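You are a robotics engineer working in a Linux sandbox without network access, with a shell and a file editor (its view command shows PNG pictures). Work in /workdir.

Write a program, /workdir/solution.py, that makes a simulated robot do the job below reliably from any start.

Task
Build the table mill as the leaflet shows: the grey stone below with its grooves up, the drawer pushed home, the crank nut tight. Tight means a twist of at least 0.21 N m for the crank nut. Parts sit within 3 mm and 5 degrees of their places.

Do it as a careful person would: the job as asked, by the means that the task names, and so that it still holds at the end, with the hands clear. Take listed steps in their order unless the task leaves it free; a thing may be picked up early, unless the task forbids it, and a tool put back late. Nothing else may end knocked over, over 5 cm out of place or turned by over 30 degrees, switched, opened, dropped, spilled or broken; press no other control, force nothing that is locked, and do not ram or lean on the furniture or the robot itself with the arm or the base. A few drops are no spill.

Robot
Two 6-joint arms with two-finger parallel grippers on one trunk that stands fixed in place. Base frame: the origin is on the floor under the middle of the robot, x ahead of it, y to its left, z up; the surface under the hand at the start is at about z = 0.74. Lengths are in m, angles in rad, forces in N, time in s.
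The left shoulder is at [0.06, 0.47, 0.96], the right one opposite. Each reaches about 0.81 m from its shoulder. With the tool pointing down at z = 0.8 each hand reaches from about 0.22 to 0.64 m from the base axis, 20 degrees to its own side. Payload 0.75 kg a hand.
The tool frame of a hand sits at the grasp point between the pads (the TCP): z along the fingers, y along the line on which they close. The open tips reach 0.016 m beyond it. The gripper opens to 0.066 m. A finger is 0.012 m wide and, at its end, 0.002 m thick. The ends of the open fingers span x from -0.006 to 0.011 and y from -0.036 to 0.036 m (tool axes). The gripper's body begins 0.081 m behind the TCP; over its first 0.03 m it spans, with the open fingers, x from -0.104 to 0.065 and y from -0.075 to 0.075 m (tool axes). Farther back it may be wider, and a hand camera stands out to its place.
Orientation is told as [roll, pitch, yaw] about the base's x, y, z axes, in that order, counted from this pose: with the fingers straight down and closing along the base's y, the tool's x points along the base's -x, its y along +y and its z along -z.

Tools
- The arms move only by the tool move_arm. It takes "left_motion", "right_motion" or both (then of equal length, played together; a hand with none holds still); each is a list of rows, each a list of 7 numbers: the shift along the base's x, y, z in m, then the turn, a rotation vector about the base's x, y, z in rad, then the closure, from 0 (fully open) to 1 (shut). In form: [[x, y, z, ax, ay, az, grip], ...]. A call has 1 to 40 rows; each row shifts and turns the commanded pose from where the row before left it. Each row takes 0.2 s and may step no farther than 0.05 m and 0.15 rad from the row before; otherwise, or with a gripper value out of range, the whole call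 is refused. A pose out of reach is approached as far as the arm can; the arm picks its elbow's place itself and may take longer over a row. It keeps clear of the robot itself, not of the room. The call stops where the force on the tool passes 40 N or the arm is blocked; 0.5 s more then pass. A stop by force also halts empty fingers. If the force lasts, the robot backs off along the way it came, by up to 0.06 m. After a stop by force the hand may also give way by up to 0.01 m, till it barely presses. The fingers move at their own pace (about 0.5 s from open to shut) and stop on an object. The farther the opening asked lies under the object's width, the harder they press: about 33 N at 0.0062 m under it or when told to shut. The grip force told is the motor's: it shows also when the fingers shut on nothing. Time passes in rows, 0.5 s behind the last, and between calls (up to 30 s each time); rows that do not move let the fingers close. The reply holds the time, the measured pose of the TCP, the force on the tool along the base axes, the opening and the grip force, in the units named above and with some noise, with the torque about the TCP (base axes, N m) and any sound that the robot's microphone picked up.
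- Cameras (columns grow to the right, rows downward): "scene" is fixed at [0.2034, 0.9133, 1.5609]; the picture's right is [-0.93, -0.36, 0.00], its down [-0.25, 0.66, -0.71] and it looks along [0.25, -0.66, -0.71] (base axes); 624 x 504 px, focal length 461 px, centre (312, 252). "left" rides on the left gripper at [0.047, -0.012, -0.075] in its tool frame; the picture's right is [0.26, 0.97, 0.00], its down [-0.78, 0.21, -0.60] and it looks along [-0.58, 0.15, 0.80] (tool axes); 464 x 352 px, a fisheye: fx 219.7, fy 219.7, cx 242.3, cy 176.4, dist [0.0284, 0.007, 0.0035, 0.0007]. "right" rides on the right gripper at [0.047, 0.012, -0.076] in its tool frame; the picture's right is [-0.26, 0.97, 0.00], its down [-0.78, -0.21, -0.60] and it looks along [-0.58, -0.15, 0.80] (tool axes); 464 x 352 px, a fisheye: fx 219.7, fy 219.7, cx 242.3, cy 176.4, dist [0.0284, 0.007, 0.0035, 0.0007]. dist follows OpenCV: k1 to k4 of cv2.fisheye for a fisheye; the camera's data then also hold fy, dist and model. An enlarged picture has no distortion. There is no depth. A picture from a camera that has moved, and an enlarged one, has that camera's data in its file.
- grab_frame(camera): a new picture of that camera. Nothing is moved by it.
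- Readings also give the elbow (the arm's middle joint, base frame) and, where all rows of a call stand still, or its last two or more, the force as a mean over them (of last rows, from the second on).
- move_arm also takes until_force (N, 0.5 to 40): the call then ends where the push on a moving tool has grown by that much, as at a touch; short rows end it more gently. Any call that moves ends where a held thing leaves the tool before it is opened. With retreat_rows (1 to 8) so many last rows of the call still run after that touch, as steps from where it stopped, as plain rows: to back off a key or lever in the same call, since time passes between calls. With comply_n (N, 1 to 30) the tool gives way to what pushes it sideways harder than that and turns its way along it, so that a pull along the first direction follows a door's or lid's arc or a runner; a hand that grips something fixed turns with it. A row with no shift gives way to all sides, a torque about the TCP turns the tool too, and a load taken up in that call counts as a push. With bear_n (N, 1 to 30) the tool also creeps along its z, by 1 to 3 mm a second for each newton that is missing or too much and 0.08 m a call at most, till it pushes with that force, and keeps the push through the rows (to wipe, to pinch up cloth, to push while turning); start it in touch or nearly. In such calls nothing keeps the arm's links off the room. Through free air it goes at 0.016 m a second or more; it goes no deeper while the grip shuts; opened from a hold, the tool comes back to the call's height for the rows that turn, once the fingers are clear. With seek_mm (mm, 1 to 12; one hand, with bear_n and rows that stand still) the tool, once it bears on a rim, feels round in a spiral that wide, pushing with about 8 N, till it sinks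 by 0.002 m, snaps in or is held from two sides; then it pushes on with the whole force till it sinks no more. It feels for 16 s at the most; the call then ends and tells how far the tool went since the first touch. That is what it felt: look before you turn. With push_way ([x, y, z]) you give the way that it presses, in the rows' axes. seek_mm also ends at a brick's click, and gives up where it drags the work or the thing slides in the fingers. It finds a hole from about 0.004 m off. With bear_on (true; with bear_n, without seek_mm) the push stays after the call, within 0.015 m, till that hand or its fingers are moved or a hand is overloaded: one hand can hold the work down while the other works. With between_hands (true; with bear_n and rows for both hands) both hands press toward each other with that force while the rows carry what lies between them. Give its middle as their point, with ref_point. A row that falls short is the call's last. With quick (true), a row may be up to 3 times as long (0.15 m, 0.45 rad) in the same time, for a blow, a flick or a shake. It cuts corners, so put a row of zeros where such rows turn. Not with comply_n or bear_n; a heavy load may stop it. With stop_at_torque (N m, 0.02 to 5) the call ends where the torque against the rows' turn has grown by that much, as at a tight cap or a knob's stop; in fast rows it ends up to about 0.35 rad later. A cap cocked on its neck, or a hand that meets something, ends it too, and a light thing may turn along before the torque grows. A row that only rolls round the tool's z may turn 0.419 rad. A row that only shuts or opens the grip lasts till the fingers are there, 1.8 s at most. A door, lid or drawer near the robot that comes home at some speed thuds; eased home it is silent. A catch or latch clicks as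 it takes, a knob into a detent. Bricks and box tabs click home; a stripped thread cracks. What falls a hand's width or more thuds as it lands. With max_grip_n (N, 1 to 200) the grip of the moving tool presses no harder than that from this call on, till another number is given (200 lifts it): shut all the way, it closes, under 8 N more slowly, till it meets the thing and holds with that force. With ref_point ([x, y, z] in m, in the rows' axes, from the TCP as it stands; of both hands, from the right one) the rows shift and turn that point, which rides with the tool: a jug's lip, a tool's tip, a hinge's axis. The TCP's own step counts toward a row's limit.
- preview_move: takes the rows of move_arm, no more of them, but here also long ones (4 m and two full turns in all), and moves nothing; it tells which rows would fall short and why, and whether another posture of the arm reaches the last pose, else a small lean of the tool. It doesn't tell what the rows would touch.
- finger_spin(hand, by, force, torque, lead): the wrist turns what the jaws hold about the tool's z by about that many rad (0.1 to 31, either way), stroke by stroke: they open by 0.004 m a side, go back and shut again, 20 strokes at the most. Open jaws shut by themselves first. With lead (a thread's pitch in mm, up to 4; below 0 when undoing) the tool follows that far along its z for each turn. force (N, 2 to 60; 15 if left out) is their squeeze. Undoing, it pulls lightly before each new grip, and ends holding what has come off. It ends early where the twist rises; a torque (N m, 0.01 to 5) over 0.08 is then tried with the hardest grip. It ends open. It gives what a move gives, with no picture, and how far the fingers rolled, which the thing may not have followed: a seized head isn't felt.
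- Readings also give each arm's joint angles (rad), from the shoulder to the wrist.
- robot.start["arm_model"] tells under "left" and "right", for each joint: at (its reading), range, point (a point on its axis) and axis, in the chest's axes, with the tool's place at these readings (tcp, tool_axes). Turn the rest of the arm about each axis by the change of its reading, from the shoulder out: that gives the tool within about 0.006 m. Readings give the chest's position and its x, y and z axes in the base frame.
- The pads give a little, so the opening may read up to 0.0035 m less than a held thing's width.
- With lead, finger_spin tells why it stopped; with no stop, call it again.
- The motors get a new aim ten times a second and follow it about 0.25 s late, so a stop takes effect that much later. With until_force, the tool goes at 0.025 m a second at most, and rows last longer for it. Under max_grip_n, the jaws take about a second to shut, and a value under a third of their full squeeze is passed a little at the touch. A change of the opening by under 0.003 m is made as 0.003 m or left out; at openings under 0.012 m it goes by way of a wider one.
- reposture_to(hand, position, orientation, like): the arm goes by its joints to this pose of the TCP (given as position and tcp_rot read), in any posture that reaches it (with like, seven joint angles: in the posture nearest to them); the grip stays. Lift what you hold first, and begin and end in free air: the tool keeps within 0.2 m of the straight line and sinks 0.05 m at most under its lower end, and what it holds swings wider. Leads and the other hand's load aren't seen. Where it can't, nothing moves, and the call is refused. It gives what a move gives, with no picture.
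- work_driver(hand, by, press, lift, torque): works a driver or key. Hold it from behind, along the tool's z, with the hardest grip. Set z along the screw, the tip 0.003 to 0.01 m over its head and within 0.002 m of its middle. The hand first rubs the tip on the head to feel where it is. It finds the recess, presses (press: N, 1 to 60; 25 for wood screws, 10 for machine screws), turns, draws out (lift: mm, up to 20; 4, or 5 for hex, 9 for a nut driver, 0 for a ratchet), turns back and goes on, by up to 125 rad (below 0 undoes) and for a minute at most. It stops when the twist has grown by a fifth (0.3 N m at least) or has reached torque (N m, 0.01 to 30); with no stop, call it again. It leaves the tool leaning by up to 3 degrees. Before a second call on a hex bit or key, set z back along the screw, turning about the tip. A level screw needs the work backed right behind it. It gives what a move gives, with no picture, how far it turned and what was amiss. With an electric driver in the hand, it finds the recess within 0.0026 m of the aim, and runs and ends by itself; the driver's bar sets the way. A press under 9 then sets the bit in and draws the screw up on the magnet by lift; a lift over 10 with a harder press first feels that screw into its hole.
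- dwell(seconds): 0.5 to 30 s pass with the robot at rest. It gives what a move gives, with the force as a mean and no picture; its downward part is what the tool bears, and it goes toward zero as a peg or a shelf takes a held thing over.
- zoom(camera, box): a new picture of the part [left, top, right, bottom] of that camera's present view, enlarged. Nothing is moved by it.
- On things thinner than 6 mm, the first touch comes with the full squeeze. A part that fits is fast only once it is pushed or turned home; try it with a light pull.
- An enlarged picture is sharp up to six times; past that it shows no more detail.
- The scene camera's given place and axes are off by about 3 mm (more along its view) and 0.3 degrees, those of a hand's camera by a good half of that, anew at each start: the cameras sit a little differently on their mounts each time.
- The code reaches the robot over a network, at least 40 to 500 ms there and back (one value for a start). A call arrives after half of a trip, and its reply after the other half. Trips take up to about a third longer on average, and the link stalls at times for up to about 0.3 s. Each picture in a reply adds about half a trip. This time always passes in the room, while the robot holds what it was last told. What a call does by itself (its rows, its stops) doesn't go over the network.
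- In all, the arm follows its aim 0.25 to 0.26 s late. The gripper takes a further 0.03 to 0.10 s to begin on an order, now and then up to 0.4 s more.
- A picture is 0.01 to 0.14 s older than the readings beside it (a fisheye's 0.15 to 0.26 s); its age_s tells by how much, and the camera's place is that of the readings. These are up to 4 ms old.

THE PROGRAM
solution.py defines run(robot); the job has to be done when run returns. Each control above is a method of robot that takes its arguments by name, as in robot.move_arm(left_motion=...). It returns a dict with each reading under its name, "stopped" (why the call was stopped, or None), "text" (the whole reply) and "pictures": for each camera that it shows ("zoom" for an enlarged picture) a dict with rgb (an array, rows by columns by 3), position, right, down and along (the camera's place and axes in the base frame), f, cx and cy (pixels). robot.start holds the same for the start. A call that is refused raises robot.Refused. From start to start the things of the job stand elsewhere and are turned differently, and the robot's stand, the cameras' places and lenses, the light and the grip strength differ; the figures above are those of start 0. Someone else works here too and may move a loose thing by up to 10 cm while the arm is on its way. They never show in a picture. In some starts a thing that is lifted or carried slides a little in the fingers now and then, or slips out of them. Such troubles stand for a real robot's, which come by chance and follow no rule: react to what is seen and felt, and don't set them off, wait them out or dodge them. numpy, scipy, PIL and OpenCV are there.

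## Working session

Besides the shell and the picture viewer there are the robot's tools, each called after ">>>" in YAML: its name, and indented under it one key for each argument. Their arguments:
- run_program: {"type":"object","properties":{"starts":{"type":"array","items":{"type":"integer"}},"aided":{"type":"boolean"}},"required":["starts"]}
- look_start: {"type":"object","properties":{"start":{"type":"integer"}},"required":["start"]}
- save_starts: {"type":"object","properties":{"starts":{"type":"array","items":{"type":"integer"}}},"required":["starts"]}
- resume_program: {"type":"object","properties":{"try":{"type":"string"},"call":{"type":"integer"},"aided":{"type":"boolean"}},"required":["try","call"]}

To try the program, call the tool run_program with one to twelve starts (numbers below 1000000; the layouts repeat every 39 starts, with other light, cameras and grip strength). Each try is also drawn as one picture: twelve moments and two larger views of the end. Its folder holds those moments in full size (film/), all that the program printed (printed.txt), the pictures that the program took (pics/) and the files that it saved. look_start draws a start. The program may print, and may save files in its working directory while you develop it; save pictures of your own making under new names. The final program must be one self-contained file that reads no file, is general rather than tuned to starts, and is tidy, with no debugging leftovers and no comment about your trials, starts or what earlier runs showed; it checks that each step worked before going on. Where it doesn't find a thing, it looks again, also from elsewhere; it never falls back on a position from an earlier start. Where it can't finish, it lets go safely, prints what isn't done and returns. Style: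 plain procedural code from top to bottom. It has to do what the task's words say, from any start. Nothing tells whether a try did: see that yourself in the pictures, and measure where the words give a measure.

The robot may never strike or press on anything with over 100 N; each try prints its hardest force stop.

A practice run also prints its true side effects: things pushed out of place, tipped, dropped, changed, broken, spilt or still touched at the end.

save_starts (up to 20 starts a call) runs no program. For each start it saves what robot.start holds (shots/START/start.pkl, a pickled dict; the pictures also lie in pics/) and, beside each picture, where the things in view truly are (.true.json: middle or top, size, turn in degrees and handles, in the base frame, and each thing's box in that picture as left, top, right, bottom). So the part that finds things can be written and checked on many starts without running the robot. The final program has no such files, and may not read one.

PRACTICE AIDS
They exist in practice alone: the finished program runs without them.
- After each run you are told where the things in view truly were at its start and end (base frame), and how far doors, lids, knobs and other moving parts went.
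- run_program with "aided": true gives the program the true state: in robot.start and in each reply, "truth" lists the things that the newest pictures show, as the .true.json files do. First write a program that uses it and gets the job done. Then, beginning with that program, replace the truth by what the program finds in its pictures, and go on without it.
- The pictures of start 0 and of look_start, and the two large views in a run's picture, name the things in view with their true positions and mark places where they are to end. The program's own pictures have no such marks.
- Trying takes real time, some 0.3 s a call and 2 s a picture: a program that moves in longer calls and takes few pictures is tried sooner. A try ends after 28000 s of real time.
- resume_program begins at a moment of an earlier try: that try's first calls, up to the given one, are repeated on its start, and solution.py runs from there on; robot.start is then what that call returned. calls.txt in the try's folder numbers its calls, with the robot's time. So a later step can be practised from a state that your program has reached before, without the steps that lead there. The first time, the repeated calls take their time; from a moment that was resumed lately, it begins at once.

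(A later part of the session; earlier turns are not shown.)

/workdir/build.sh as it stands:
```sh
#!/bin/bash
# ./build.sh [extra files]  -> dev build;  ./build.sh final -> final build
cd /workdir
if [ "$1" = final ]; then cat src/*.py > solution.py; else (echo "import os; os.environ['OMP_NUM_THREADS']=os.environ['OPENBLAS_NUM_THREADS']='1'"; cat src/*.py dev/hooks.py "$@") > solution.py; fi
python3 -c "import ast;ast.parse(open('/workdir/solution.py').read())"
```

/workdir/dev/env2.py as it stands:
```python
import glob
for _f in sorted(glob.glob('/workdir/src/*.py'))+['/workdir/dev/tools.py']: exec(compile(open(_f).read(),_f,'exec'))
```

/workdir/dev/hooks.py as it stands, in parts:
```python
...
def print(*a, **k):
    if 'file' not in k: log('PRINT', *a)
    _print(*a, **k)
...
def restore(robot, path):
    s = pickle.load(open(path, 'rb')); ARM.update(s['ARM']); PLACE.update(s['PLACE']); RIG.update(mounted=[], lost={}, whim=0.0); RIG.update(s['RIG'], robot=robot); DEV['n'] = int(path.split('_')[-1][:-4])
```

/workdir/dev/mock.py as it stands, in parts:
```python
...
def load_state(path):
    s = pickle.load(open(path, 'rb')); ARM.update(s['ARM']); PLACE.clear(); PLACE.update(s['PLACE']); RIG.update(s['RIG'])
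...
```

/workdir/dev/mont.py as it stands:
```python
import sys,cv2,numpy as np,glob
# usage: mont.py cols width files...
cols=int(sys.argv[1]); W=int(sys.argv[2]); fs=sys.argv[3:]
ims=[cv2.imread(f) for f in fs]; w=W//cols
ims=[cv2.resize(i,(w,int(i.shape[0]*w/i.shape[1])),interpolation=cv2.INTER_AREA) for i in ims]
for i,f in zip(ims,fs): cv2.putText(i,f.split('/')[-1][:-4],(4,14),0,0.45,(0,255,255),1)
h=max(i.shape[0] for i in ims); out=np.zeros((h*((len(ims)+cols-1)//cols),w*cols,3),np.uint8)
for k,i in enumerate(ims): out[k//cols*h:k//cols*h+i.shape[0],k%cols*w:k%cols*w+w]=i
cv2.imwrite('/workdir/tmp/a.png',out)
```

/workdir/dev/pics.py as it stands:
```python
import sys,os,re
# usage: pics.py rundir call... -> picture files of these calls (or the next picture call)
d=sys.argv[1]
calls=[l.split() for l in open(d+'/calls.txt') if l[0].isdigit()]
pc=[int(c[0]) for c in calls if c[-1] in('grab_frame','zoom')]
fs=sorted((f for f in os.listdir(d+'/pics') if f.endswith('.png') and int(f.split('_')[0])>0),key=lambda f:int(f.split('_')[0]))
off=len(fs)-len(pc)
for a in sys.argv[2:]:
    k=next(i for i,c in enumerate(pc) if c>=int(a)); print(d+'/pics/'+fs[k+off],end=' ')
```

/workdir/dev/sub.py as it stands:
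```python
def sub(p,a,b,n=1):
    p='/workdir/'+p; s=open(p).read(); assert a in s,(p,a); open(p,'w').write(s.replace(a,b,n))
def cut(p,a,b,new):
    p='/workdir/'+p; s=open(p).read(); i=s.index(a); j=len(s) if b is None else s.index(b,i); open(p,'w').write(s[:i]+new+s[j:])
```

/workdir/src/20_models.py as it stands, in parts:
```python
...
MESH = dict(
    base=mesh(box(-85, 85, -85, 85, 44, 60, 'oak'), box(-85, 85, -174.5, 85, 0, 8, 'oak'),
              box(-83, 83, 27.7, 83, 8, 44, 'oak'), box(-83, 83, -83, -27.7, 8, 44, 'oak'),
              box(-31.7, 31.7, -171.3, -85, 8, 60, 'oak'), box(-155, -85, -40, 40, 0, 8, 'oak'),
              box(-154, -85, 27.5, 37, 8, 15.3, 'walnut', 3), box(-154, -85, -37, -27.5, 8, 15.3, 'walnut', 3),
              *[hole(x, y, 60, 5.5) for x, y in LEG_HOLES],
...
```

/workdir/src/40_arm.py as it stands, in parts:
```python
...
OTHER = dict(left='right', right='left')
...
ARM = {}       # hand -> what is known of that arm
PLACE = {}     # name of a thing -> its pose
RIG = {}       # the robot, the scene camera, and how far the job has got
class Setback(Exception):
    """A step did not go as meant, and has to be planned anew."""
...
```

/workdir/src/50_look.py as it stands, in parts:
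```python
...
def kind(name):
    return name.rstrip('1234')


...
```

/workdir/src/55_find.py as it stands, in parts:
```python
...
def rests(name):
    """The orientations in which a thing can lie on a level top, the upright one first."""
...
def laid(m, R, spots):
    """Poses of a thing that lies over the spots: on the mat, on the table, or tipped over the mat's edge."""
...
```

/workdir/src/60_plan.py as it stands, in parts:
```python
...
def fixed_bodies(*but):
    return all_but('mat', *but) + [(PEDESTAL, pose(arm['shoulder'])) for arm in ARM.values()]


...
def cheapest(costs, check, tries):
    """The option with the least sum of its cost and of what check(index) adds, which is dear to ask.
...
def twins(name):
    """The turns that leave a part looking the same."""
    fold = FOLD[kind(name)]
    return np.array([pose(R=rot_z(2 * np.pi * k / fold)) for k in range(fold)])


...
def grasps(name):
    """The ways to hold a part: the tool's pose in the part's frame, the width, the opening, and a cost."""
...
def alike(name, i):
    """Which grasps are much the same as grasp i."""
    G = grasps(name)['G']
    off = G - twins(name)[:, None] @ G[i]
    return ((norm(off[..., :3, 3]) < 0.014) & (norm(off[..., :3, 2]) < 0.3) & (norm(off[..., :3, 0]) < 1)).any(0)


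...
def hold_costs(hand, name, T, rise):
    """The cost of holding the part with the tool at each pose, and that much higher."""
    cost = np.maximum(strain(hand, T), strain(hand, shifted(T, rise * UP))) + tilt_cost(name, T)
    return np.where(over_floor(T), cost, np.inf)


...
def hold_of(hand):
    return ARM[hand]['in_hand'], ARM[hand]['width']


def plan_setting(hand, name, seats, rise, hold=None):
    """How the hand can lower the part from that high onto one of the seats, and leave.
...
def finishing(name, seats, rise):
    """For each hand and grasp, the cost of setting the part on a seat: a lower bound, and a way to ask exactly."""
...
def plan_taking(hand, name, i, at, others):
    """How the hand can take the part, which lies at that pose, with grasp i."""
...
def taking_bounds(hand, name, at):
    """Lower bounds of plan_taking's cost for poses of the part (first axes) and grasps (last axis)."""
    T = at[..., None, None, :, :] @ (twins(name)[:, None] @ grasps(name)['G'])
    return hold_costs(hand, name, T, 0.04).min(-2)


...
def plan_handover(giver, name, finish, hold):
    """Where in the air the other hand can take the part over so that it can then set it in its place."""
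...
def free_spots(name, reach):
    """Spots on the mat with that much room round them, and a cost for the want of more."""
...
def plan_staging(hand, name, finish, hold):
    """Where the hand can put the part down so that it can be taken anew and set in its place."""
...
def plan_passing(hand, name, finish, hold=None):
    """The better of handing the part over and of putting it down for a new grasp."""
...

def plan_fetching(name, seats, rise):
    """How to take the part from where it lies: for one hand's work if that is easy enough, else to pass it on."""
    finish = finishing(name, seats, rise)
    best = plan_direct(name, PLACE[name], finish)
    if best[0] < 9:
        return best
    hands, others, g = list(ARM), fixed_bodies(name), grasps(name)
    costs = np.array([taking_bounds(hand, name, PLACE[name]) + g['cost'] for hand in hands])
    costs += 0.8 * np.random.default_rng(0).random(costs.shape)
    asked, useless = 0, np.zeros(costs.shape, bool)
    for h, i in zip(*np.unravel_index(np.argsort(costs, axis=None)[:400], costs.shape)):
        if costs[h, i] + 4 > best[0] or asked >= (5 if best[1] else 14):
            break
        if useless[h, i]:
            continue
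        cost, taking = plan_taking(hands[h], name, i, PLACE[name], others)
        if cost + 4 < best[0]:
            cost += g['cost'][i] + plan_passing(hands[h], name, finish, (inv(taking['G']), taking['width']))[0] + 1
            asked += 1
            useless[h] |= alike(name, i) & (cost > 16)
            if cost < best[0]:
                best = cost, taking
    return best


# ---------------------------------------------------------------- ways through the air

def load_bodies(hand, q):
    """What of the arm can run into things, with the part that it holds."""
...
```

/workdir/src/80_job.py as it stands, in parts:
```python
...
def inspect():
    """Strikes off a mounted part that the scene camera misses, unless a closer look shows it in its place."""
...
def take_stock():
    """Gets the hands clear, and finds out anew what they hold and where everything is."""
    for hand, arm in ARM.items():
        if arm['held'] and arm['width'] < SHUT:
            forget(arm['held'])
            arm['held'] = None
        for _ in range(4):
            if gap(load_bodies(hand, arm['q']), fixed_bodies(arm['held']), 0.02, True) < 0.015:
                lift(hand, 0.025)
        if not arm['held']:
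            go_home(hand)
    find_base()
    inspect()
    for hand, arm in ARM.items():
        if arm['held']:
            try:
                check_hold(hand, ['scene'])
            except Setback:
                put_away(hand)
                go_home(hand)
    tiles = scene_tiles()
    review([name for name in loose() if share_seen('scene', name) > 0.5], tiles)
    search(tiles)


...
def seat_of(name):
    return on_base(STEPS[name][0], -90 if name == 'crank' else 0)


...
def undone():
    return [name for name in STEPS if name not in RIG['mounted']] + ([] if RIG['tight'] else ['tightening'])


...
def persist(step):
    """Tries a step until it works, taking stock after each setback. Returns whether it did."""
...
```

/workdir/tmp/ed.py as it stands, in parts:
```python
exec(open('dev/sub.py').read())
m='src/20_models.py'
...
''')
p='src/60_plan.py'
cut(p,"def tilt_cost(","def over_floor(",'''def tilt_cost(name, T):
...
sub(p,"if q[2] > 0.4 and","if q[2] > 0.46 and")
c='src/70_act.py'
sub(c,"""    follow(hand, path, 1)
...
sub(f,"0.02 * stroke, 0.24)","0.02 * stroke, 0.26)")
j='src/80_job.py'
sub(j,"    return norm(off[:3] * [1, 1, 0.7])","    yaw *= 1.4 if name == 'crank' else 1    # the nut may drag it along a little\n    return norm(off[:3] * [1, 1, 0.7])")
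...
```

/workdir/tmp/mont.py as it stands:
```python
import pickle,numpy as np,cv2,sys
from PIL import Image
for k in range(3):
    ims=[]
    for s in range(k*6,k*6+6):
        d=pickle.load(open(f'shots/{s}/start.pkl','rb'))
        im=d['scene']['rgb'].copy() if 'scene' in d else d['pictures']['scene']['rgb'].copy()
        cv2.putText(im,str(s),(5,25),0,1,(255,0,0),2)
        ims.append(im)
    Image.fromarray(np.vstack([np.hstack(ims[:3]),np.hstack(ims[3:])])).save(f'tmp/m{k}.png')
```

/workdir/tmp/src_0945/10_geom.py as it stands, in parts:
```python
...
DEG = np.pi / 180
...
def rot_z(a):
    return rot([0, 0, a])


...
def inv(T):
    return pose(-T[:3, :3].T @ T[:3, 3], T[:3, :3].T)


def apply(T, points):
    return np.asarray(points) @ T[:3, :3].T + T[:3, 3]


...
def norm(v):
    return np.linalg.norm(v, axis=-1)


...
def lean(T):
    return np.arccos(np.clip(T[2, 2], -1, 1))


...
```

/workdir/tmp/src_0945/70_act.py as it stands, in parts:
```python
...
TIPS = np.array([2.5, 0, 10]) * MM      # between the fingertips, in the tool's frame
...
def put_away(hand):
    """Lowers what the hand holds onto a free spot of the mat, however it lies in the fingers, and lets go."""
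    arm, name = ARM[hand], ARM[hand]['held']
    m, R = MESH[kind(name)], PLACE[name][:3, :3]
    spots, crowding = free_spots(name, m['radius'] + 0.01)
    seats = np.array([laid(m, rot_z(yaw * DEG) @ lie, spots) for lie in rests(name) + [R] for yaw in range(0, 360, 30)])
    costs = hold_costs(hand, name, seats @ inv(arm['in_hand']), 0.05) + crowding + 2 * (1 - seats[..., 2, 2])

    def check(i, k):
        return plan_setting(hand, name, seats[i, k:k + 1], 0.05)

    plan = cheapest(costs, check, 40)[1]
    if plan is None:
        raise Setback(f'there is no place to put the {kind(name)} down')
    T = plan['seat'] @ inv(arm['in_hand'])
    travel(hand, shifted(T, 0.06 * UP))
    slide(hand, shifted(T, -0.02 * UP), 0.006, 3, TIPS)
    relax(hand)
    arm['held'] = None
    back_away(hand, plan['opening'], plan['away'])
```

```bash
cd /workdir; cat dev/e7.py; cat > dev/r1.py <<'E'


def main(robot):
    restore(robot, '/workdir/runs/037_start31/dbg/state_1417.pkl'); RIG.update(lost={}, tight=False)
    for h in ARM: ARM[h].setdefault('sag', np.zeros(6))
    inspect()
    for _ in range(2):
        if not persist(next_step): break
    print(undone())
E
./build.sh dev/r1.py
```

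```text
def main(robot):
    restore(robot, '/workdir/runs/032_start3/dbg/state_547.pkl')
    hand, name = 'left', 'leg1'; arm = ARM[hand]; seat0 = seat_of(name)
    plan = plan_setting(hand, name, seat0 @ twins(name), 0.035)[1]; seat = plan['seat']
    class Stop(Exception): pass
    global relax
    keep = relax
    def relax(h, j=1):
        if not np.isscalar(j): raise Stop
        keep(h, j)
    try: set_down(hand, plan, 0.015, 0.015)
    except Stop: pass
    relax = keep
    rng = np.random.default_rng(SEED)
    T0 = seat @ inv(arm['in_hand'])
    for k in range(40):
        a = rng.uniform(0, 6.28) if k % 2 else -0.8 + 0.3 * rng.normal()
        d = np.r_[rot_z(a)[:2, 0] * rng.uniform(2, 5) * MM, rng.uniform(-1, 1.5) * MM]
        nudge(hand, shifted(T0, d), TIPS, 0.1); nudge(hand, shifted(T0, d), TIPS, 0.1)
        measure(name, views(name, hand, ['scene']), spread_of(2 * MM, 0.03))
        off = difference(PLACE[name], seat)[:5] * 1e3; F = arm['wrench'][:3]
        arm['held'] = None
        set_opening(hand, 0.027); send(hand, [], 3)
        PLACE[name] = seat.copy()
        ok = measure(name, views(name, None, ['scene']), spread_of(1 * MM, 0.02))
        log('CYCLE', k, off, F, ok)
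        if not ok: return
        settle(hand, T0, 1.2 * MM, TIPS, 3, 0.05)
        set_opening(hand, 0)
        arm.update(held=name, in_hand=inv(tool_pose(hand)) @ PLACE[name])
SEED = 0
```

>>> resume_program:
  try: "037_start31"
  call: 1417

```text
start 31: the program ran to its end; ended at 2080 s after 111 calls; force stops 0; side effects: none; picture: runs/038_start31/film.png
truly, at the start (base frame, m): flour drawer middle [0.319, -0.086, 0.768], turned -23.0 degrees; bed stone middle [0.56, 0.335, 0.764], turned -90.0 degrees; mill spindle middle [0.35, 0.52, 0.784], turned -90.0 degrees; iron rynd middle [0.395, 0.498, 0.759], turned -10.0 degrees; runner stone middle [0.407, 0.346, 0.767], turned -10.0 degrees; stone case middle [0.59, 0.552, 0.788], turned -116.0 degrees; brass damsel middle [0.308, 0.256, 0.779], turned -5.0 degrees; turned leg middle [0.35, -0.165, 0.817], turned -90.0 degrees; turned leg middle [0.35, -0.215, 0.817], turned -90.0 degrees; turned leg middle [0.35, -0.265, 0.817], turned -90.0 degrees; turned leg middle [0.35, -0.315, 0.817], turned -90.0 degrees; hopper frame middle [0.536, -0.311, 0.758], turned 169.0 degrees; mill hopper middle [0.591, -0.105, 0.788], turned -24.0 degrees; hopper lid middle [0.455, -0.075, 0.767], turned -90.0 degrees; crank handle middle [0.309, 0.133, 0.775], turned 106.0 degrees; crank nut middle [0.36, 0.025, 0.761], turned -90.0 degrees
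truly, at the end (base frame, m): flour drawer middle [0.467, 0.154, 0.776], turned -90.0 degrees; runner stone middle [0.525, 0.155, 0.853], turned 81.0 degrees; stone case middle [0.525, 0.155, 0.849], turned 180.0 degrees; turned leg middle [0.593, 0.087, 0.862], turned 0.0 degrees; turned leg middle [0.593, 0.223, 0.862], turned -154.0 degrees; turned leg middle [0.458, 0.223, 0.862], turned -177.0 degrees; turned leg middle [0.457, 0.087, 0.862], turned 27.0 degrees; hopper frame middle [0.526, 0.155, 0.918], turned -91.0 degrees; mill hopper middle [0.525, 0.154, 0.946], turned 89.0 degrees; hopper lid middle [0.526, 0.153, 0.99], turned -91.0 degrees; crank handle middle [0.526, 0.006, 0.841], turned -90.0 degrees; crank nut middle [0.525, 0.015, 0.848], turned -119.0 degrees; mill frame middle [0.49, 0.11, 0.801], turned -90.0 degrees; mill parts board middle [0.455, 0.11, 0.758], turned -90.0 degrees
['tightening']
```

```bash
cd /workdir; sed -n '1296,1335p' runs/037_start31/log.txt | cut -c1-150; python3 dev/mont.py 4 1400 $(python3 dev/pics.py runs/037_start31 1417 1418 1419 1436 1437 1445 1450 1455)
```

```text
[1416 1948 381]   measure crank True score 0.54 l:0.61/270 r:0.48/153 s:0.48/157 moved [-0.1 0 0.3 -2.5 -4.2 3.6]
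[1416 1948 381]   OFF crank [0.7 -0.2 0.3 -3.6 -2.9] yaw 0.7 free
[1417 1948 381]  check_base 0.67/700 [0 0 0.4]
[1417 1948 381] > mount lid
[1419 1948 381]  all_in_place (2) True
[1419 1948 382]  plan_fetching (0) lid 2.3 left tilt 38 camz -0.61 w 17.6 at [-2.9 2.9 31.5]
[1419 1948 382]  > take lid 0.045
[1420 1959 382]   travel (1) left [3.4 0.3 -0.1 -2 -7.8 3.1]
[1421 1959 382]   calibrate left True score 0.63/164 [0.8 1 -1.2 2.3 -1.7 1.4] r [0.8 0.9 -1.7 2.3 -3.3 0]
[1422 1959 383]   measure lid True score 0.74 l:0.68/291 s:0.79/300 moved [-0.6 1.8 1.2 1.5 -0.9 0.8]
[1422 1959 383]   settle (0) left [2.7 0.5 -2.1 -3.6 -7.8 2.6]
[1424 1962 383]   slide (2) left left -1.0 [0.6 0 1.2 4.1 -3.6 6.5] [-6.5 9.6 2]
[1425 1962 383]   calibrate left True score 0.70/123 [0 0.7 -0.6 1.4 -0.6 1.1] r [0.6 1.4 -1.8 3.1 -3 1]
[1425 1962 383]   measure lid True score 0.71 l:0.71/300 moved [0 0.1 0.1 -4.2 -4.4 -1.9]
[1425 1962 383]   settle (0) left [0.4 -0.2 -0.8 -2.7 -7.1 3.7]
[1428 1966 383]   slide (3) left left 1.0 [-1.1 0 -1.4 2.6 -3.4 3.6] [-4.6 5.3 3.5]
[1428 1966 383]   settle (0) left [-1.1 0 -1.4 2.6 -3.4 3.6]
[1429 1967 383]   set_opening (1) left 0.0 -> 16.5
[1435 1976 383]   slide (6) left left -0.5 [0.3 0.3 -0.5 -23.4 -10.1 -10.1] [-2.2 5 -1.2]
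[1436 1976 383]   calibrate left True score 0.67/212 [0.4 0.8 -1.2 1.6 1.1 0.3] r [0.5 1.2 -1.8 2.6 0.1 0.6]
[1437 1976 383]   measure lid True score 0.70 l:0.66/300 s:0.74/276 moved [-1.1 1.5 -0.1 -1.2 -3.6 -0.6]
[1437 1976 383]  > set_down left 0.008 0.008 0
[1438 1983 384]   travel (1) left [3.5 2.7 -11.5 6.3 3.3 -1.1]
[1440 1986 384]   calibrate left True score 0.38/134 [0.1 -0.9 0.4 -1.4 -0.3 -2.7] r [0.2 -0.6 0.1 -1 -0.3 -2.6]
[1441 1986 384]   calibrate right True score 0.44/444 [-0.1 -0.1 0.3 0.7 1.3 -2.2] r [0.1 -0.1 0.4 -0.2 1.3 -1.2]
[1442 1986 386]   measure lid True score 0.65 l:0.55/297 r:0.78/221 s:0.65/300 moved [-0.2 0 0 -1 3.1 -22]
[1442 1986 386]   OFF lid [-2.7 -4.1 50.4 -8.4 -0.4] yaw -1.4 left
[1443 1990 386]   settle (1) left [-0.2 -0.1 -0.1 1.8 0.8 1.1]
[1451 1999 386]   slide (8) left left 1.3 [0 -0.2 -1.3 12.7 18.8 -21.9] [7 -3.5 8.1]
[1452 1999 386]   calibrate left True score 0.28/134 [-0.3 0.6 0.3 -0.2 -2 -1.8] r [-0.2 0.3 0.3 -0.7 -2.1 -2.8]
[1453 1999 386]   calibrate right True score 0.45/524 [0.2 0.7 1 -2.3 1.2 -0.1] r [0.2 0.6 1.3 -2.3 2 -1]
[1454 1999 388]   measure lid True score 0.65 l:0.56/297 r:0.75/238 s:0.67/300 moved [-0.1 0.2 0.4 20.1 22.9 -16.5]
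[1454 1999 388]   OFF lid [0 0.9 22 7 2] yaw 0.1 left
[1458 2007 388]   settle (4) left [-0.4 0.9 -4.5 15.9 28.9 -4.2]
[1461 2010 388]   slide (3) left left 8.2 [-0.4 0.9 -8.2 6 6 2.7] [-7.8 5.2 17.1]
[1465 2016 388]   settle (4) left [-0.7 0.6 -8.7 7 26 -2.9]
[1466 2017 388]   REPLY stopped in row 3 (left hand): the force on the tool passed its limit at 40 N (the readings are from after the stop); the comma
[1466 2017 388]   ! Setback the left arm stopped in row 3 (left hand): the force on the tool passed its limit at 40 N (the readings are from after the
[1466 2017 388]  ! Setback the left arm stopped in row 3 (left hand): the force on the tool passed its limit at 40 N (the readings are from after the 
[1466 2017 388] PRINT Trying anew: the left arm stopped in row 3 (left hand): the force on the tool passed its limit at 40 N (the readings are from af
```

View /workdir/tmp/a.png

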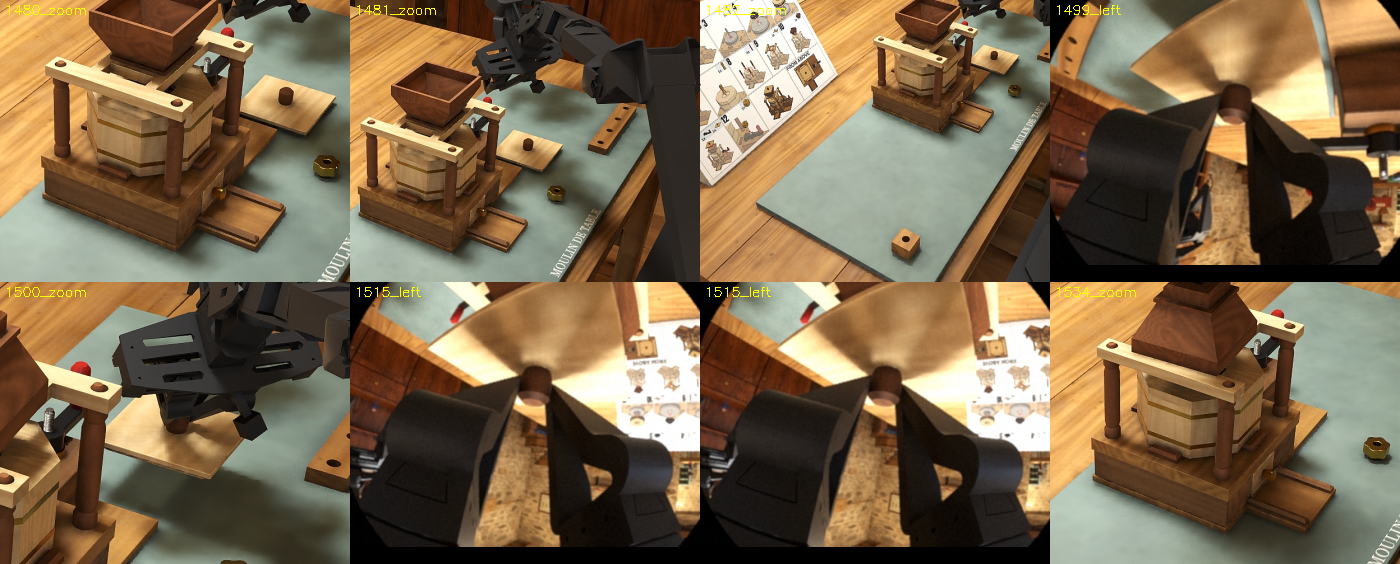

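```bash
cd /workdir; cat > dev/r1.py <<'E'


def main(robot):
    restore(robot, '/workdir/runs/037_start31/dbg/state_1437.pkl'); RIG.update(lost={}, tight=False)
    for h in ARM: ARM[h].setdefault('sag', np.zeros(6))
    for _ in range(3):
        if not persist(next_step) or 'lid' in RIG['mounted']: break
    print(undone())
E
./build.sh dev/r1.py
```

```text
(no output)
```

>>> resume_program:
  try: "037_start31"
  call: 1437

```text
start 31: the program ran to its end; ended at 2201 s after 193 calls; force stops 1, the hardest at 40 N; side effects: none; picture: runs/039_start31/film.png
truly, at the start (base frame, m): flour drawer middle [0.319, -0.086, 0.768], turned -23.0 degrees; bed stone middle [0.56, 0.335, 0.764], turned -90.0 degrees; mill spindle middle [0.35, 0.52, 0.784], turned -90.0 degrees; iron rynd middle [0.395, 0.498, 0.759], turned -10.0 degrees; runner stone middle [0.407, 0.346, 0.767], turned -10.0 degrees; stone case middle [0.59, 0.552, 0.788], turned -116.0 degrees; brass damsel middle [0.308, 0.256, 0.779], turned -5.0 degrees; turned leg middle [0.35, -0.165, 0.817], turned -90.0 degrees; turned leg middle [0.35, -0.215, 0.817], turned -90.0 degrees; turned leg middle [0.35, -0.265, 0.817], turned -90.0 degrees; turned leg middle [0.35, -0.315, 0.817], turned -90.0 degrees; hopper frame middle [0.536, -0.311, 0.758], turned 169.0 degrees; mill hopper middle [0.591, -0.105, 0.788], turned -24.0 degrees; hopper lid middle [0.455, -0.075, 0.767], turned -90.0 degrees; crank handle middle [0.309, 0.133, 0.775], turned 106.0 degrees; crank nut middle [0.36, 0.025, 0.761], turned -90.0 degrees
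truly, at the end (base frame, m): flour drawer middle [0.467, 0.154, 0.776], turned -90.0 degrees; stone case middle [0.525, 0.155, 0.849], turned 180.0 degrees; turned leg middle [0.593, 0.086, 0.862], turned -2.0 degrees; turned leg middle [0.594, 0.222, 0.862], turned -154.0 degrees; turned leg middle [0.458, 0.223, 0.862], turned -179.0 degrees; turned leg middle [0.458, 0.087, 0.862], turned 25.0 degrees; hopper frame middle [0.526, 0.153, 0.918], turned -90.0 degrees; mill hopper middle [0.525, 0.171, 0.96], turned -87.0 degrees; hopper lid middle [0.544, 0.475, 0.767], turned 29.0 degrees; crank handle middle [0.526, 0.006, 0.841], turned -90.0 degrees; crank nut middle [0.36, 0.025, 0.761], turned -90.0 degrees
Trying anew: the left arm stopped in row 2 (left hand): the force on the tool passed its limit at 40 N (the readings are from after the stop).
Trying anew: no hand can get at the hopper.
Trying anew: no hand can get at the hopper.
Trying anew: no hand can get at the hopper.
Trying anew: no hand can get at the hopper.
Trying anew: no hand can get at the hopper.
Trying anew: no hand can get at the hopper.
Trying anew: no hand can get at the hopper.
Trying anew: no hand can get at the hopper.
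['hopper', 'lid', 'nut', 'tightening']
```

```bash
cd /workdir; export OMP_NUM_THREADS=1 OPENBLAS_NUM_THREADS=1; grep -vE "calibrate|settle|slide" runs/039_start31/log.txt | head -50 | cut -c1-170; ls runs/039_start31/dbg | tr '\n' ' '
cat > tmp/h31.py <<'E'
exec(open('dev/mock.py').read())
def tl(T): return round(np.degrees(np.arccos(-T[2,2])))
load_state('runs/039_start31/dbg/state_end.pkl') if os.path.exists('runs/039_start31/dbg/state_end.pkl') else load_state(sorted(glob.glob('runs/039_start31/dbg/state_*.pkl'))[-1])
name='hopper'; RIG['whim']=0; print((inv(PLACE['base'])@PLACE[name]).round(3))
g=grasps(name); others=fixed_bodies(name)
seat=seat_of(name); fin=finishing(name,seat@twins(name),.037)
for hand in ARM:
  b=taking_bounds(hand,name,PLACE[name]); seen=np.zeros(len(b),bool); print(hand,np.sort(b)[:3])
  for i in np.argsort(b):
    if seen[i] or b[i]>12: continue
    cst,tk=plan_taking(hand,name,i,PLACE[name],others)
    if not tk: print(i,round(b[i],1),'no',(apply(g['G'][i],TIPS)*1e3).round()); continue
    seen|=alike(name,i); hold=(inv(tk['G']),tk['width'])
    print(i,round(b[i],1),round(cst,1),(apply(g['G'][i],TIPS)*1e3).round(),g['G'][i][2,2].round(2),g['G'][i][2,0].round(2), tl(PLACE[name]@tk['G']), 'H',round(plan_handover(hand,name,fin,hold)[0],1),'S',round(plan_staging(hand,name,fin,hold)[0],1))
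E
python3 tmp/h31.py | head -60
```

```text
[1437 0 0] > mount lid
[1439 0 0]  all_in_place (2) True
[1439 0 0]  > set_down left 0.008 0.008 0
[1440 1984 1]   travel (1) left [3.4 1.8 -9.5 5.7 -5.7 -1.1]
[1444 1987 4]   measure lid True score 0.64 l:0.46/294 r:0.68/213 s:0.80/300 moved [-1.3 0.1 0.3 -2.2 1.1 -23.3]
[1444 1987 4]   OFF lid [-3.3 -3.6 48.9 -9 5.1] yaw -1.4 left
[1455 2000 6]   measure lid True score 0.65 l:0.40/292 r:0.78/234 s:0.78/300 moved [-0.5 0.1 0.7 20.7 19.4 -15.4]
[1455 2000 6]   OFF lid [0.4 0.6 22.2 5.8 -0.5] yaw -0.5 left
[1469 2019 6]   REPLY stopped in row 2 (left hand): the force on the tool passed its limit at 40 N (the readings are from after the stop); the commanded pose is now the m
[1469 2019 6]   ! Setback the left arm stopped in row 2 (left hand): the force on the tool passed its limit at 40 N (the readings are from after the stop)
[1469 2019 6]  ! Setback the left arm stopped in row 2 (left hand): the force on the tool passed its limit at 40 N (the readings are from after the stop)
[1469 2019 6] PRINT Trying anew: the left arm stopped in row 2 (left hand): the force on the tool passed its limit at 40 N (the readings are from after the stop).
[1469 2019 6] > take_stock
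[1475 2030 6]  travel (1) right [-5.1 -0.8 1.2 -13.5 13.3 19.3]
[1476 2030 8]  check_base 0.48/700 [0.2 -0.2 -0.6]
[1480 2036 10]  measure hopper False score 0.11 r:0.15/300 s:0.06/300 moved [0 0 0 0 0 0]
[1480 2036 10]  OFF hopper [-1.2 -0.2 0.4 -3.1 -0.2] yaw -0.2 free
[1482 2036 12]  measure lid True score 0.65 l:0.59/300 s:0.71/288 moved [1.2 -0.1 2.2 63.1 68.8 -32.2]
[1482 2036 12]  OFF lid [2.8 -0.4 50.3 24.6 19.9] yaw -0.8 left
[1491 2036 12]  measure nut True score 0.75 s:0.79/83 s:0.80/71 s:0.71/58 s:0.68/49 moved [0.1 -0.1 -0.1 -0.3 -1 3.4]
[1491 2036 17]  finds hopper False 0.11@[584. 57.] 0.11@[566. 94.] 0.07@[ 724. -259.] 0.06@[638. 18.] 0.05@[586. 69.]
[1493 2052 19]  finds hopper False 0.09@[530. 151.] 0.09@[614. 134.] 0.08@[507. 274.] 0.07@[612. 133.] 0.07@[500. 275.]
[1493 2052 21]  finds hopper False 0.39@[530. 170.] 0.37@[531. 169.] 0.21@[529. 169.] 0.15@[513. 121.] 0.13@[506. 129.]
[1495 2059 23]  finds hopper False 0.14@[230. 146.] 0.11@[236. 184.] 0.10@[299. 132.] 0.10@[229. 248.] 0.10@[436. 250.]
[1495 2059 28]  finds hopper False 0.14@[498. 138.] 0.12@[499. 139.] 0.12@[237. 124.] 0.07@[499. 128.] 0.06@[452. 162.]
[1497 2070 30]  finds hopper False 0.18@[ 688. -130.] 0.15@[ 660. -152.] 0.14@[662. -8.] 0.14@[575. 75.] 0.13@[668. -41.]
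[1497 2070 32]  finds hopper False 0.15@[ 669. -128.] 0.13@[ 668. -119.] 0.09@[ 708. -159.] 0.08@[552. 74.] 0.05@[579. -75.]
[1499 2078 35]  finds hopper False 0.12@[232. 106.] 0.05@[257. -23.] 0.05@[259. -65.] 0.03@[264. -23.] 0.03@[394. 110.]
[1499 2078 39]  finds hopper False 0.16@[239. 43.] 0.07@[282. -10.] 0.07@[280. -10.] 0.04@[450. -25.] 0.04@[432. -24.]
[1499 2078 40]  finds hopper False 0.12@[724. 585.] 0.03@[725. 557.] 0.03@[726. 549.] 0.02@[725. 434.] 0.02@[725. 458.]
[1499 2078 41]  finds hopper False 0.09@[718. 592.] 0.08@[725. 446.] 0.07@[724. 549.] 0.07@[727. 490.] 0.06@[723. 487.]
[1499 2078 42]  finds hopper False 0.02@[237. 440.] 0.01@[237. 381.] -0.01@[397. 567.] -0.02@[231. 441.] -0.02@[230. 441.]
[1499 2078 43]  finds hopper False 0.15@[232. 397.] 0.15@[231. 493.] 0.04@[238. 488.] 0.04@[223. 446.] 0.04@[222. 444.]
[1501 2093 45]  finds hopper False 0.17@[ 724. -258.] 0.16@[ 725. -259.] 0.15@[ 725. -252.] 0.13@[ 725. -321.] 0.11@[ 661. -304.]
[1501 2093 48]  finds hopper False 0.19@[ 718. -224.] 0.14@[ 721. -236.] 0.13@[ 720. -265.] 0.11@[ 716. -175.] 0.07@[ 648. -411.]
[1503 2100 50]  finds hopper False 0.15@[ 379. -418.] 0.12@[ 377. -413.] 0.11@[ 433. -413.] 0.10@[ 429. -411.] 0.08@[ 340. -294.]
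[1503 2100 52]  finds hopper False 0.25@[ 248. -322.] 0.17@[ 249. -321.] 0.15@[ 440. -380.] 0.14@[ 443. -392.] 0.13@[ 475. -408.]
[1503 2100 52]  finds hopper True 0.39@[530. 170.] 0.37@[531. 169.] 0.25@[ 248. -322.] 0.21@[529. 169.] 0.19@[ 718. -224.]
[1503 2100 52] > put_away left
[1505 2116 54]  travel (2) left [5.6 2.7 0.9 -20.8 -30.9 4.8]
[1517 2131 54]  relax (1) left [-1.4 0.6 0]
[1518 2132 54]  set_opening (1) left 27.5 -> 27.4
[1523 2138 54] > mount hopper
[1525 2138 54]  all_in_place (2) True
[1525 2138 55]  plan_fetching (0) hopper inf None
[1525 2138 55]  ! Setback no hand can get at the hopper
[1525 2138 55] PRINT Trying anew: no hand can get at the hopper.
[1525 2138 55] > take_stock
[1526 2149 55]  travel (1) left [-2.9 5.4 -7.8 47.9 5.2 -13.8]
[1527 2153 55]  travel (1) right [-1.1 -1.3 1.9 1.1 -10.5 10.6]
1480_hopper_right.jpg 1480_hopper_scene.jpg state_1437.pkl state_1439.pkl state_1469.pkl state_1503.pkl state_1523.pkl state_1525.pkl state_1538.pkl state_1540.pkl state_1553.pkl state_1555.pkl state_1568.pkl state_1570.pkl state_1583.pkl state_1585.pkl state_1598.pkl state_1600.pkl state_1613.pkl state_1615.pkl state_1628.pkl state_1630.pkl [[-0.998 -0.064 -0.001 -0.002]
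 [-0.064  0.998  0.003  0.018]
 [ 0.001  0.003 -1.     0.246]
 [ 0.     0.     0.     1.   ]]
left [0.5341 0.545  0.9655]
89 0.5 0.8 [ 0. -2.  7.] 0.92 -0.38 22 H inf S inf
90 1.0 1.1 [ 0. -0.  7.] 0.61 -0.79 52 H inf S inf
57 7.1 no [20. 46. 65.]
26 8.5 no [-20.  46.  65.]
58 9.4 no [20. 46. 65.]
27 9.4 no [ 0. 46. 65.]
59 9.9 no [20. 46. 65.]
28 9.9 no [ 0. 46. 65.]
56 10.4 no [ 0. 46. 65.]
25 10.6 no [-20.  46.  65.]
right [inf inf inf]
```

```bash
cd /workdir; export OMP_NUM_THREADS=1 OPENBLAS_NUM_THREADS=1; python3 - <<'E'
exec(open('dev/sub.py').read())
P='src/60_plan.py'
sub(P,'''def plan_fetching(name, seats, rise):
    """How to take the part from where it lies: for one hand's work if that is easy enough, else to pass it on."""
''','''def plan_laying(hand, name, hold):
    """Where on the mat, and how upright, the hand can lay the part down."""
    m = MESH[kind(name)]
    spots, crowding = free_spots(name, m['radius'] + 0.01)
    lies = rests(name) + [PLACE[name][:3, :3]]
    seats = np.array([laid(m, rot_z(yaw * DEG) @ lie, spots) for lie in lies for yaw in range(0, 360, 30)])
    costs = hold_costs(hand, name, seats @ inv(hold[0]), 0.05) + crowding + 4 * (1 - seats[..., 2, 2])

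    def check(i, k):
        cost, plan = plan_setting(hand, name, seats[i, k:k + 1], 0.05, hold)
        return cost - hold_costs(hand, name, seats[i, k] @ inv(hold[0]), 0.05), plan

    return cheapest(costs, check, 60)


def plan_fetching(name, seats, rise):
    """How to take the part from where it lies: for one hand's work if that is easy enough, else to pass it on, and
    failing that to lay it down another way."""
''')
cut(P,"    asked, useless = 0,",'# ---------------------------------------------------------------- ways through','''    asked, useless = 0, np.zeros(costs.shape, bool)
    for h, i in zip(*np.unravel_index(np.argsort(costs, axis=None)[:400], costs.shape)):
        if costs[h, i] + 4 > best[0] or asked >= (5 if best[0] < 30 else 14):
            break
        cost, taking = (np.inf, None) if useless[h, i] else plan_taking(hands[h], name, i, PLACE[name], others)
        if cost + 4 < best[0]:
            hold = inv(taking['G']), taking['width']
            onward = plan_passing(hands[h], name, finish, hold)[0]
            if min(onward, best[0]) > 30:
                onward = 30 + plan_laying(hands[h], name, hold)[0]
            cost += g['cost'][i] + onward + 1
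            asked += 1
            useless[h] |= alike(name, i) & (cost > 16)
            if cost < best[0]:
                best = cost, taking
    return best


''')
cut('src/70_act.py',"    m, R = MESH[kind(name)], PLACE[name][:3, :3]\n    spots, crowding","    if plan is None:\n        raise Setback(f'there is no place","    plan = plan_laying(hand, name, hold_of(hand))[1]\n")
E
./build.sh; cat > tmp/h31.py <<'E'
exec(open('dev/mock.py').read())
def tl(T): return round(np.degrees(np.arccos(-T[2,2])))
load_state('runs/039_start31/dbg/state_1525.pkl')
name='hopper'; RIG['whim']=0
print([round(np.degrees(np.arccos(R[2,2]))) for R in rests(name)])
seat=seat_of(name)
for k in range(4):
    t=time.time(); c,tk=plan_fetching(name,seat@twins(name),.037); print(round(c,1),tk and (tk['hand'],tl(PLACE[name]@tk['G'])),round(time.time()-t))
    if c<30 or not tk: break
    c,p=plan_laying(tk['hand'],name,(inv(tk['G']),tk['width'])); PLACE[name]=p['seat']; print(' lay',round(c,1),p['seat'][:3,3].round(3),round(np.degrees(lean(p['seat']))),tl(p['seat']@tk['G']))
E
python3 tmp/h31.py
```

```text
[0, 69, 180]
40.9 ('left', 22) 1
 lay 8.3 [0.37  0.354 0.824] 180 22
40.0 ('left', 15) 0
 lay 8.3 [0.37  0.354 0.824] 180 15
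40.0 ('left', 15) 0
 lay 8.3 [0.37  0.354 0.824] 180 15
40.0 ('left', 15) 0
 lay 8.3 [0.37  0.354 0.824] 180 15
```

```bash
cd /workdir; export OMP_NUM_THREADS=1 OPENBLAS_NUM_THREADS=1; python3 - <<'E'
exec(open('dev/sub.py').read())
P='src/60_plan.py'
sub(P,'''    """Where on the mat, and how upright, the hand can lay the part down."""''','''    """Where on the mat the hand can lay the part down, as upright and as near to the other hand as may be."""''')
sub(P,'''    costs = hold_costs(hand, name, seats @ inv(hold[0]), 0.05) + crowding + 4 * (1 - seats[..., 2, 2])
''','''    costs = (hold_costs(hand, name, seats @ inv(hold[0]), 0.05) + crowding + 4 * (1 - seats[..., 2, 2])
             + 12 * np.maximum(norm(spots - ARM[OTHER[hand]]['shoulder']) - 0.6, 0))
''')
E
./build.sh; python3 tmp/h31.py
```

```text
[0, 69, 180]
44.5 ('left', 22) 1
 lay 12.0 [0.37  0.354 0.824] 180 22
43.6 ('left', 15) 0
 lay 11.9 [0.37  0.354 0.824] 180 15
43.6 ('left', 15) 0
 lay 11.9 [0.37  0.354 0.824] 180 15
43.6 ('left', 15) 0
 lay 11.9 [0.37  0.354 0.824] 180 15
```

```bash
cd /workdir; export OMP_NUM_THREADS=1 OPENBLAS_NUM_THREADS=1; cat > tmp/h31b.py <<'E'
exec(open('dev/mock.py').read())
def tl(T): return round(np.degrees(np.arccos(-T[2,2])))
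load_state('runs/039_start31/dbg/state_1525.pkl')
name='hopper'; RIG['whim']=0
g=grasps(name); others=fixed_bodies(name)
for i in range(len(g['G'])):
    if g['width'][i]>.03:
        c,tk=plan_taking('left',name,i,PLACE[name],others)
        if tk:
            c2,p=plan_laying('left',name,(inv(tk['G']),tk['width']))
            print(i,round(c,1),tl(PLACE[name]@tk['G']),round(c2,1),p and (p['seat'][:3,3].round(3),round(np.degrees(lean(p['seat']))),tl(p['seat']@tk['G'])))
        else: print(i,'no',g['G'][i][2,2].round(2),g['G'][i][2,0].round(2))
E
python3 tmp/h31b.py
```

```text
84 no 1.0 -0.0
85 no 1.0 0.0
86 6.5 7 11.9 (array([0.37 , 0.354, 0.824]), 180, 7)
87 no 0.99 0.13
88 1.3 15 11.9 (array([0.37 , 0.354, 0.824]), 180, 15)
89 0.8 22 12.0 (array([0.37 , 0.354, 0.824]), 180, 22)
90 1.1 52 12.8 (array([0.37 , 0.353, 0.824]), 180, 52)
91 1.4 60 13.1 (array([0.37 , 0.353, 0.824]), 180, 60)
92 1.8 67 14.1 (array([0.37 , 0.323, 0.824]), 180, 68)
93 1.8 67 14.1 (array([0.37 , 0.323, 0.824]), 180, 68)
94 1.4 60 13.1 (array([0.37 , 0.353, 0.824]), 180, 60)
95 1.1 52 12.8 (array([0.37 , 0.353, 0.824]), 180, 52)
96 0.7 22 12.0 (array([0.37 , 0.354, 0.824]), 180, 22)
97 1.3 15 11.9 (array([0.37 , 0.354, 0.824]), 180, 15)
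98 no 0.99 0.13
99 6.5 7 11.9 (array([0.37 , 0.354, 0.824]), 180, 7)
```

```bash
cd /workdir; python3 - <<'E'
exec(open('dev/sub.py').read())
sub('src/80_job.py',"""            put_away(hand)
            take_stock()
    raise""","""            put_away(hand)
            raise Setback(f'the {kind(name)} had to be laid down again')
    raise""")
E
./build.sh
```

```text
(no output)
```

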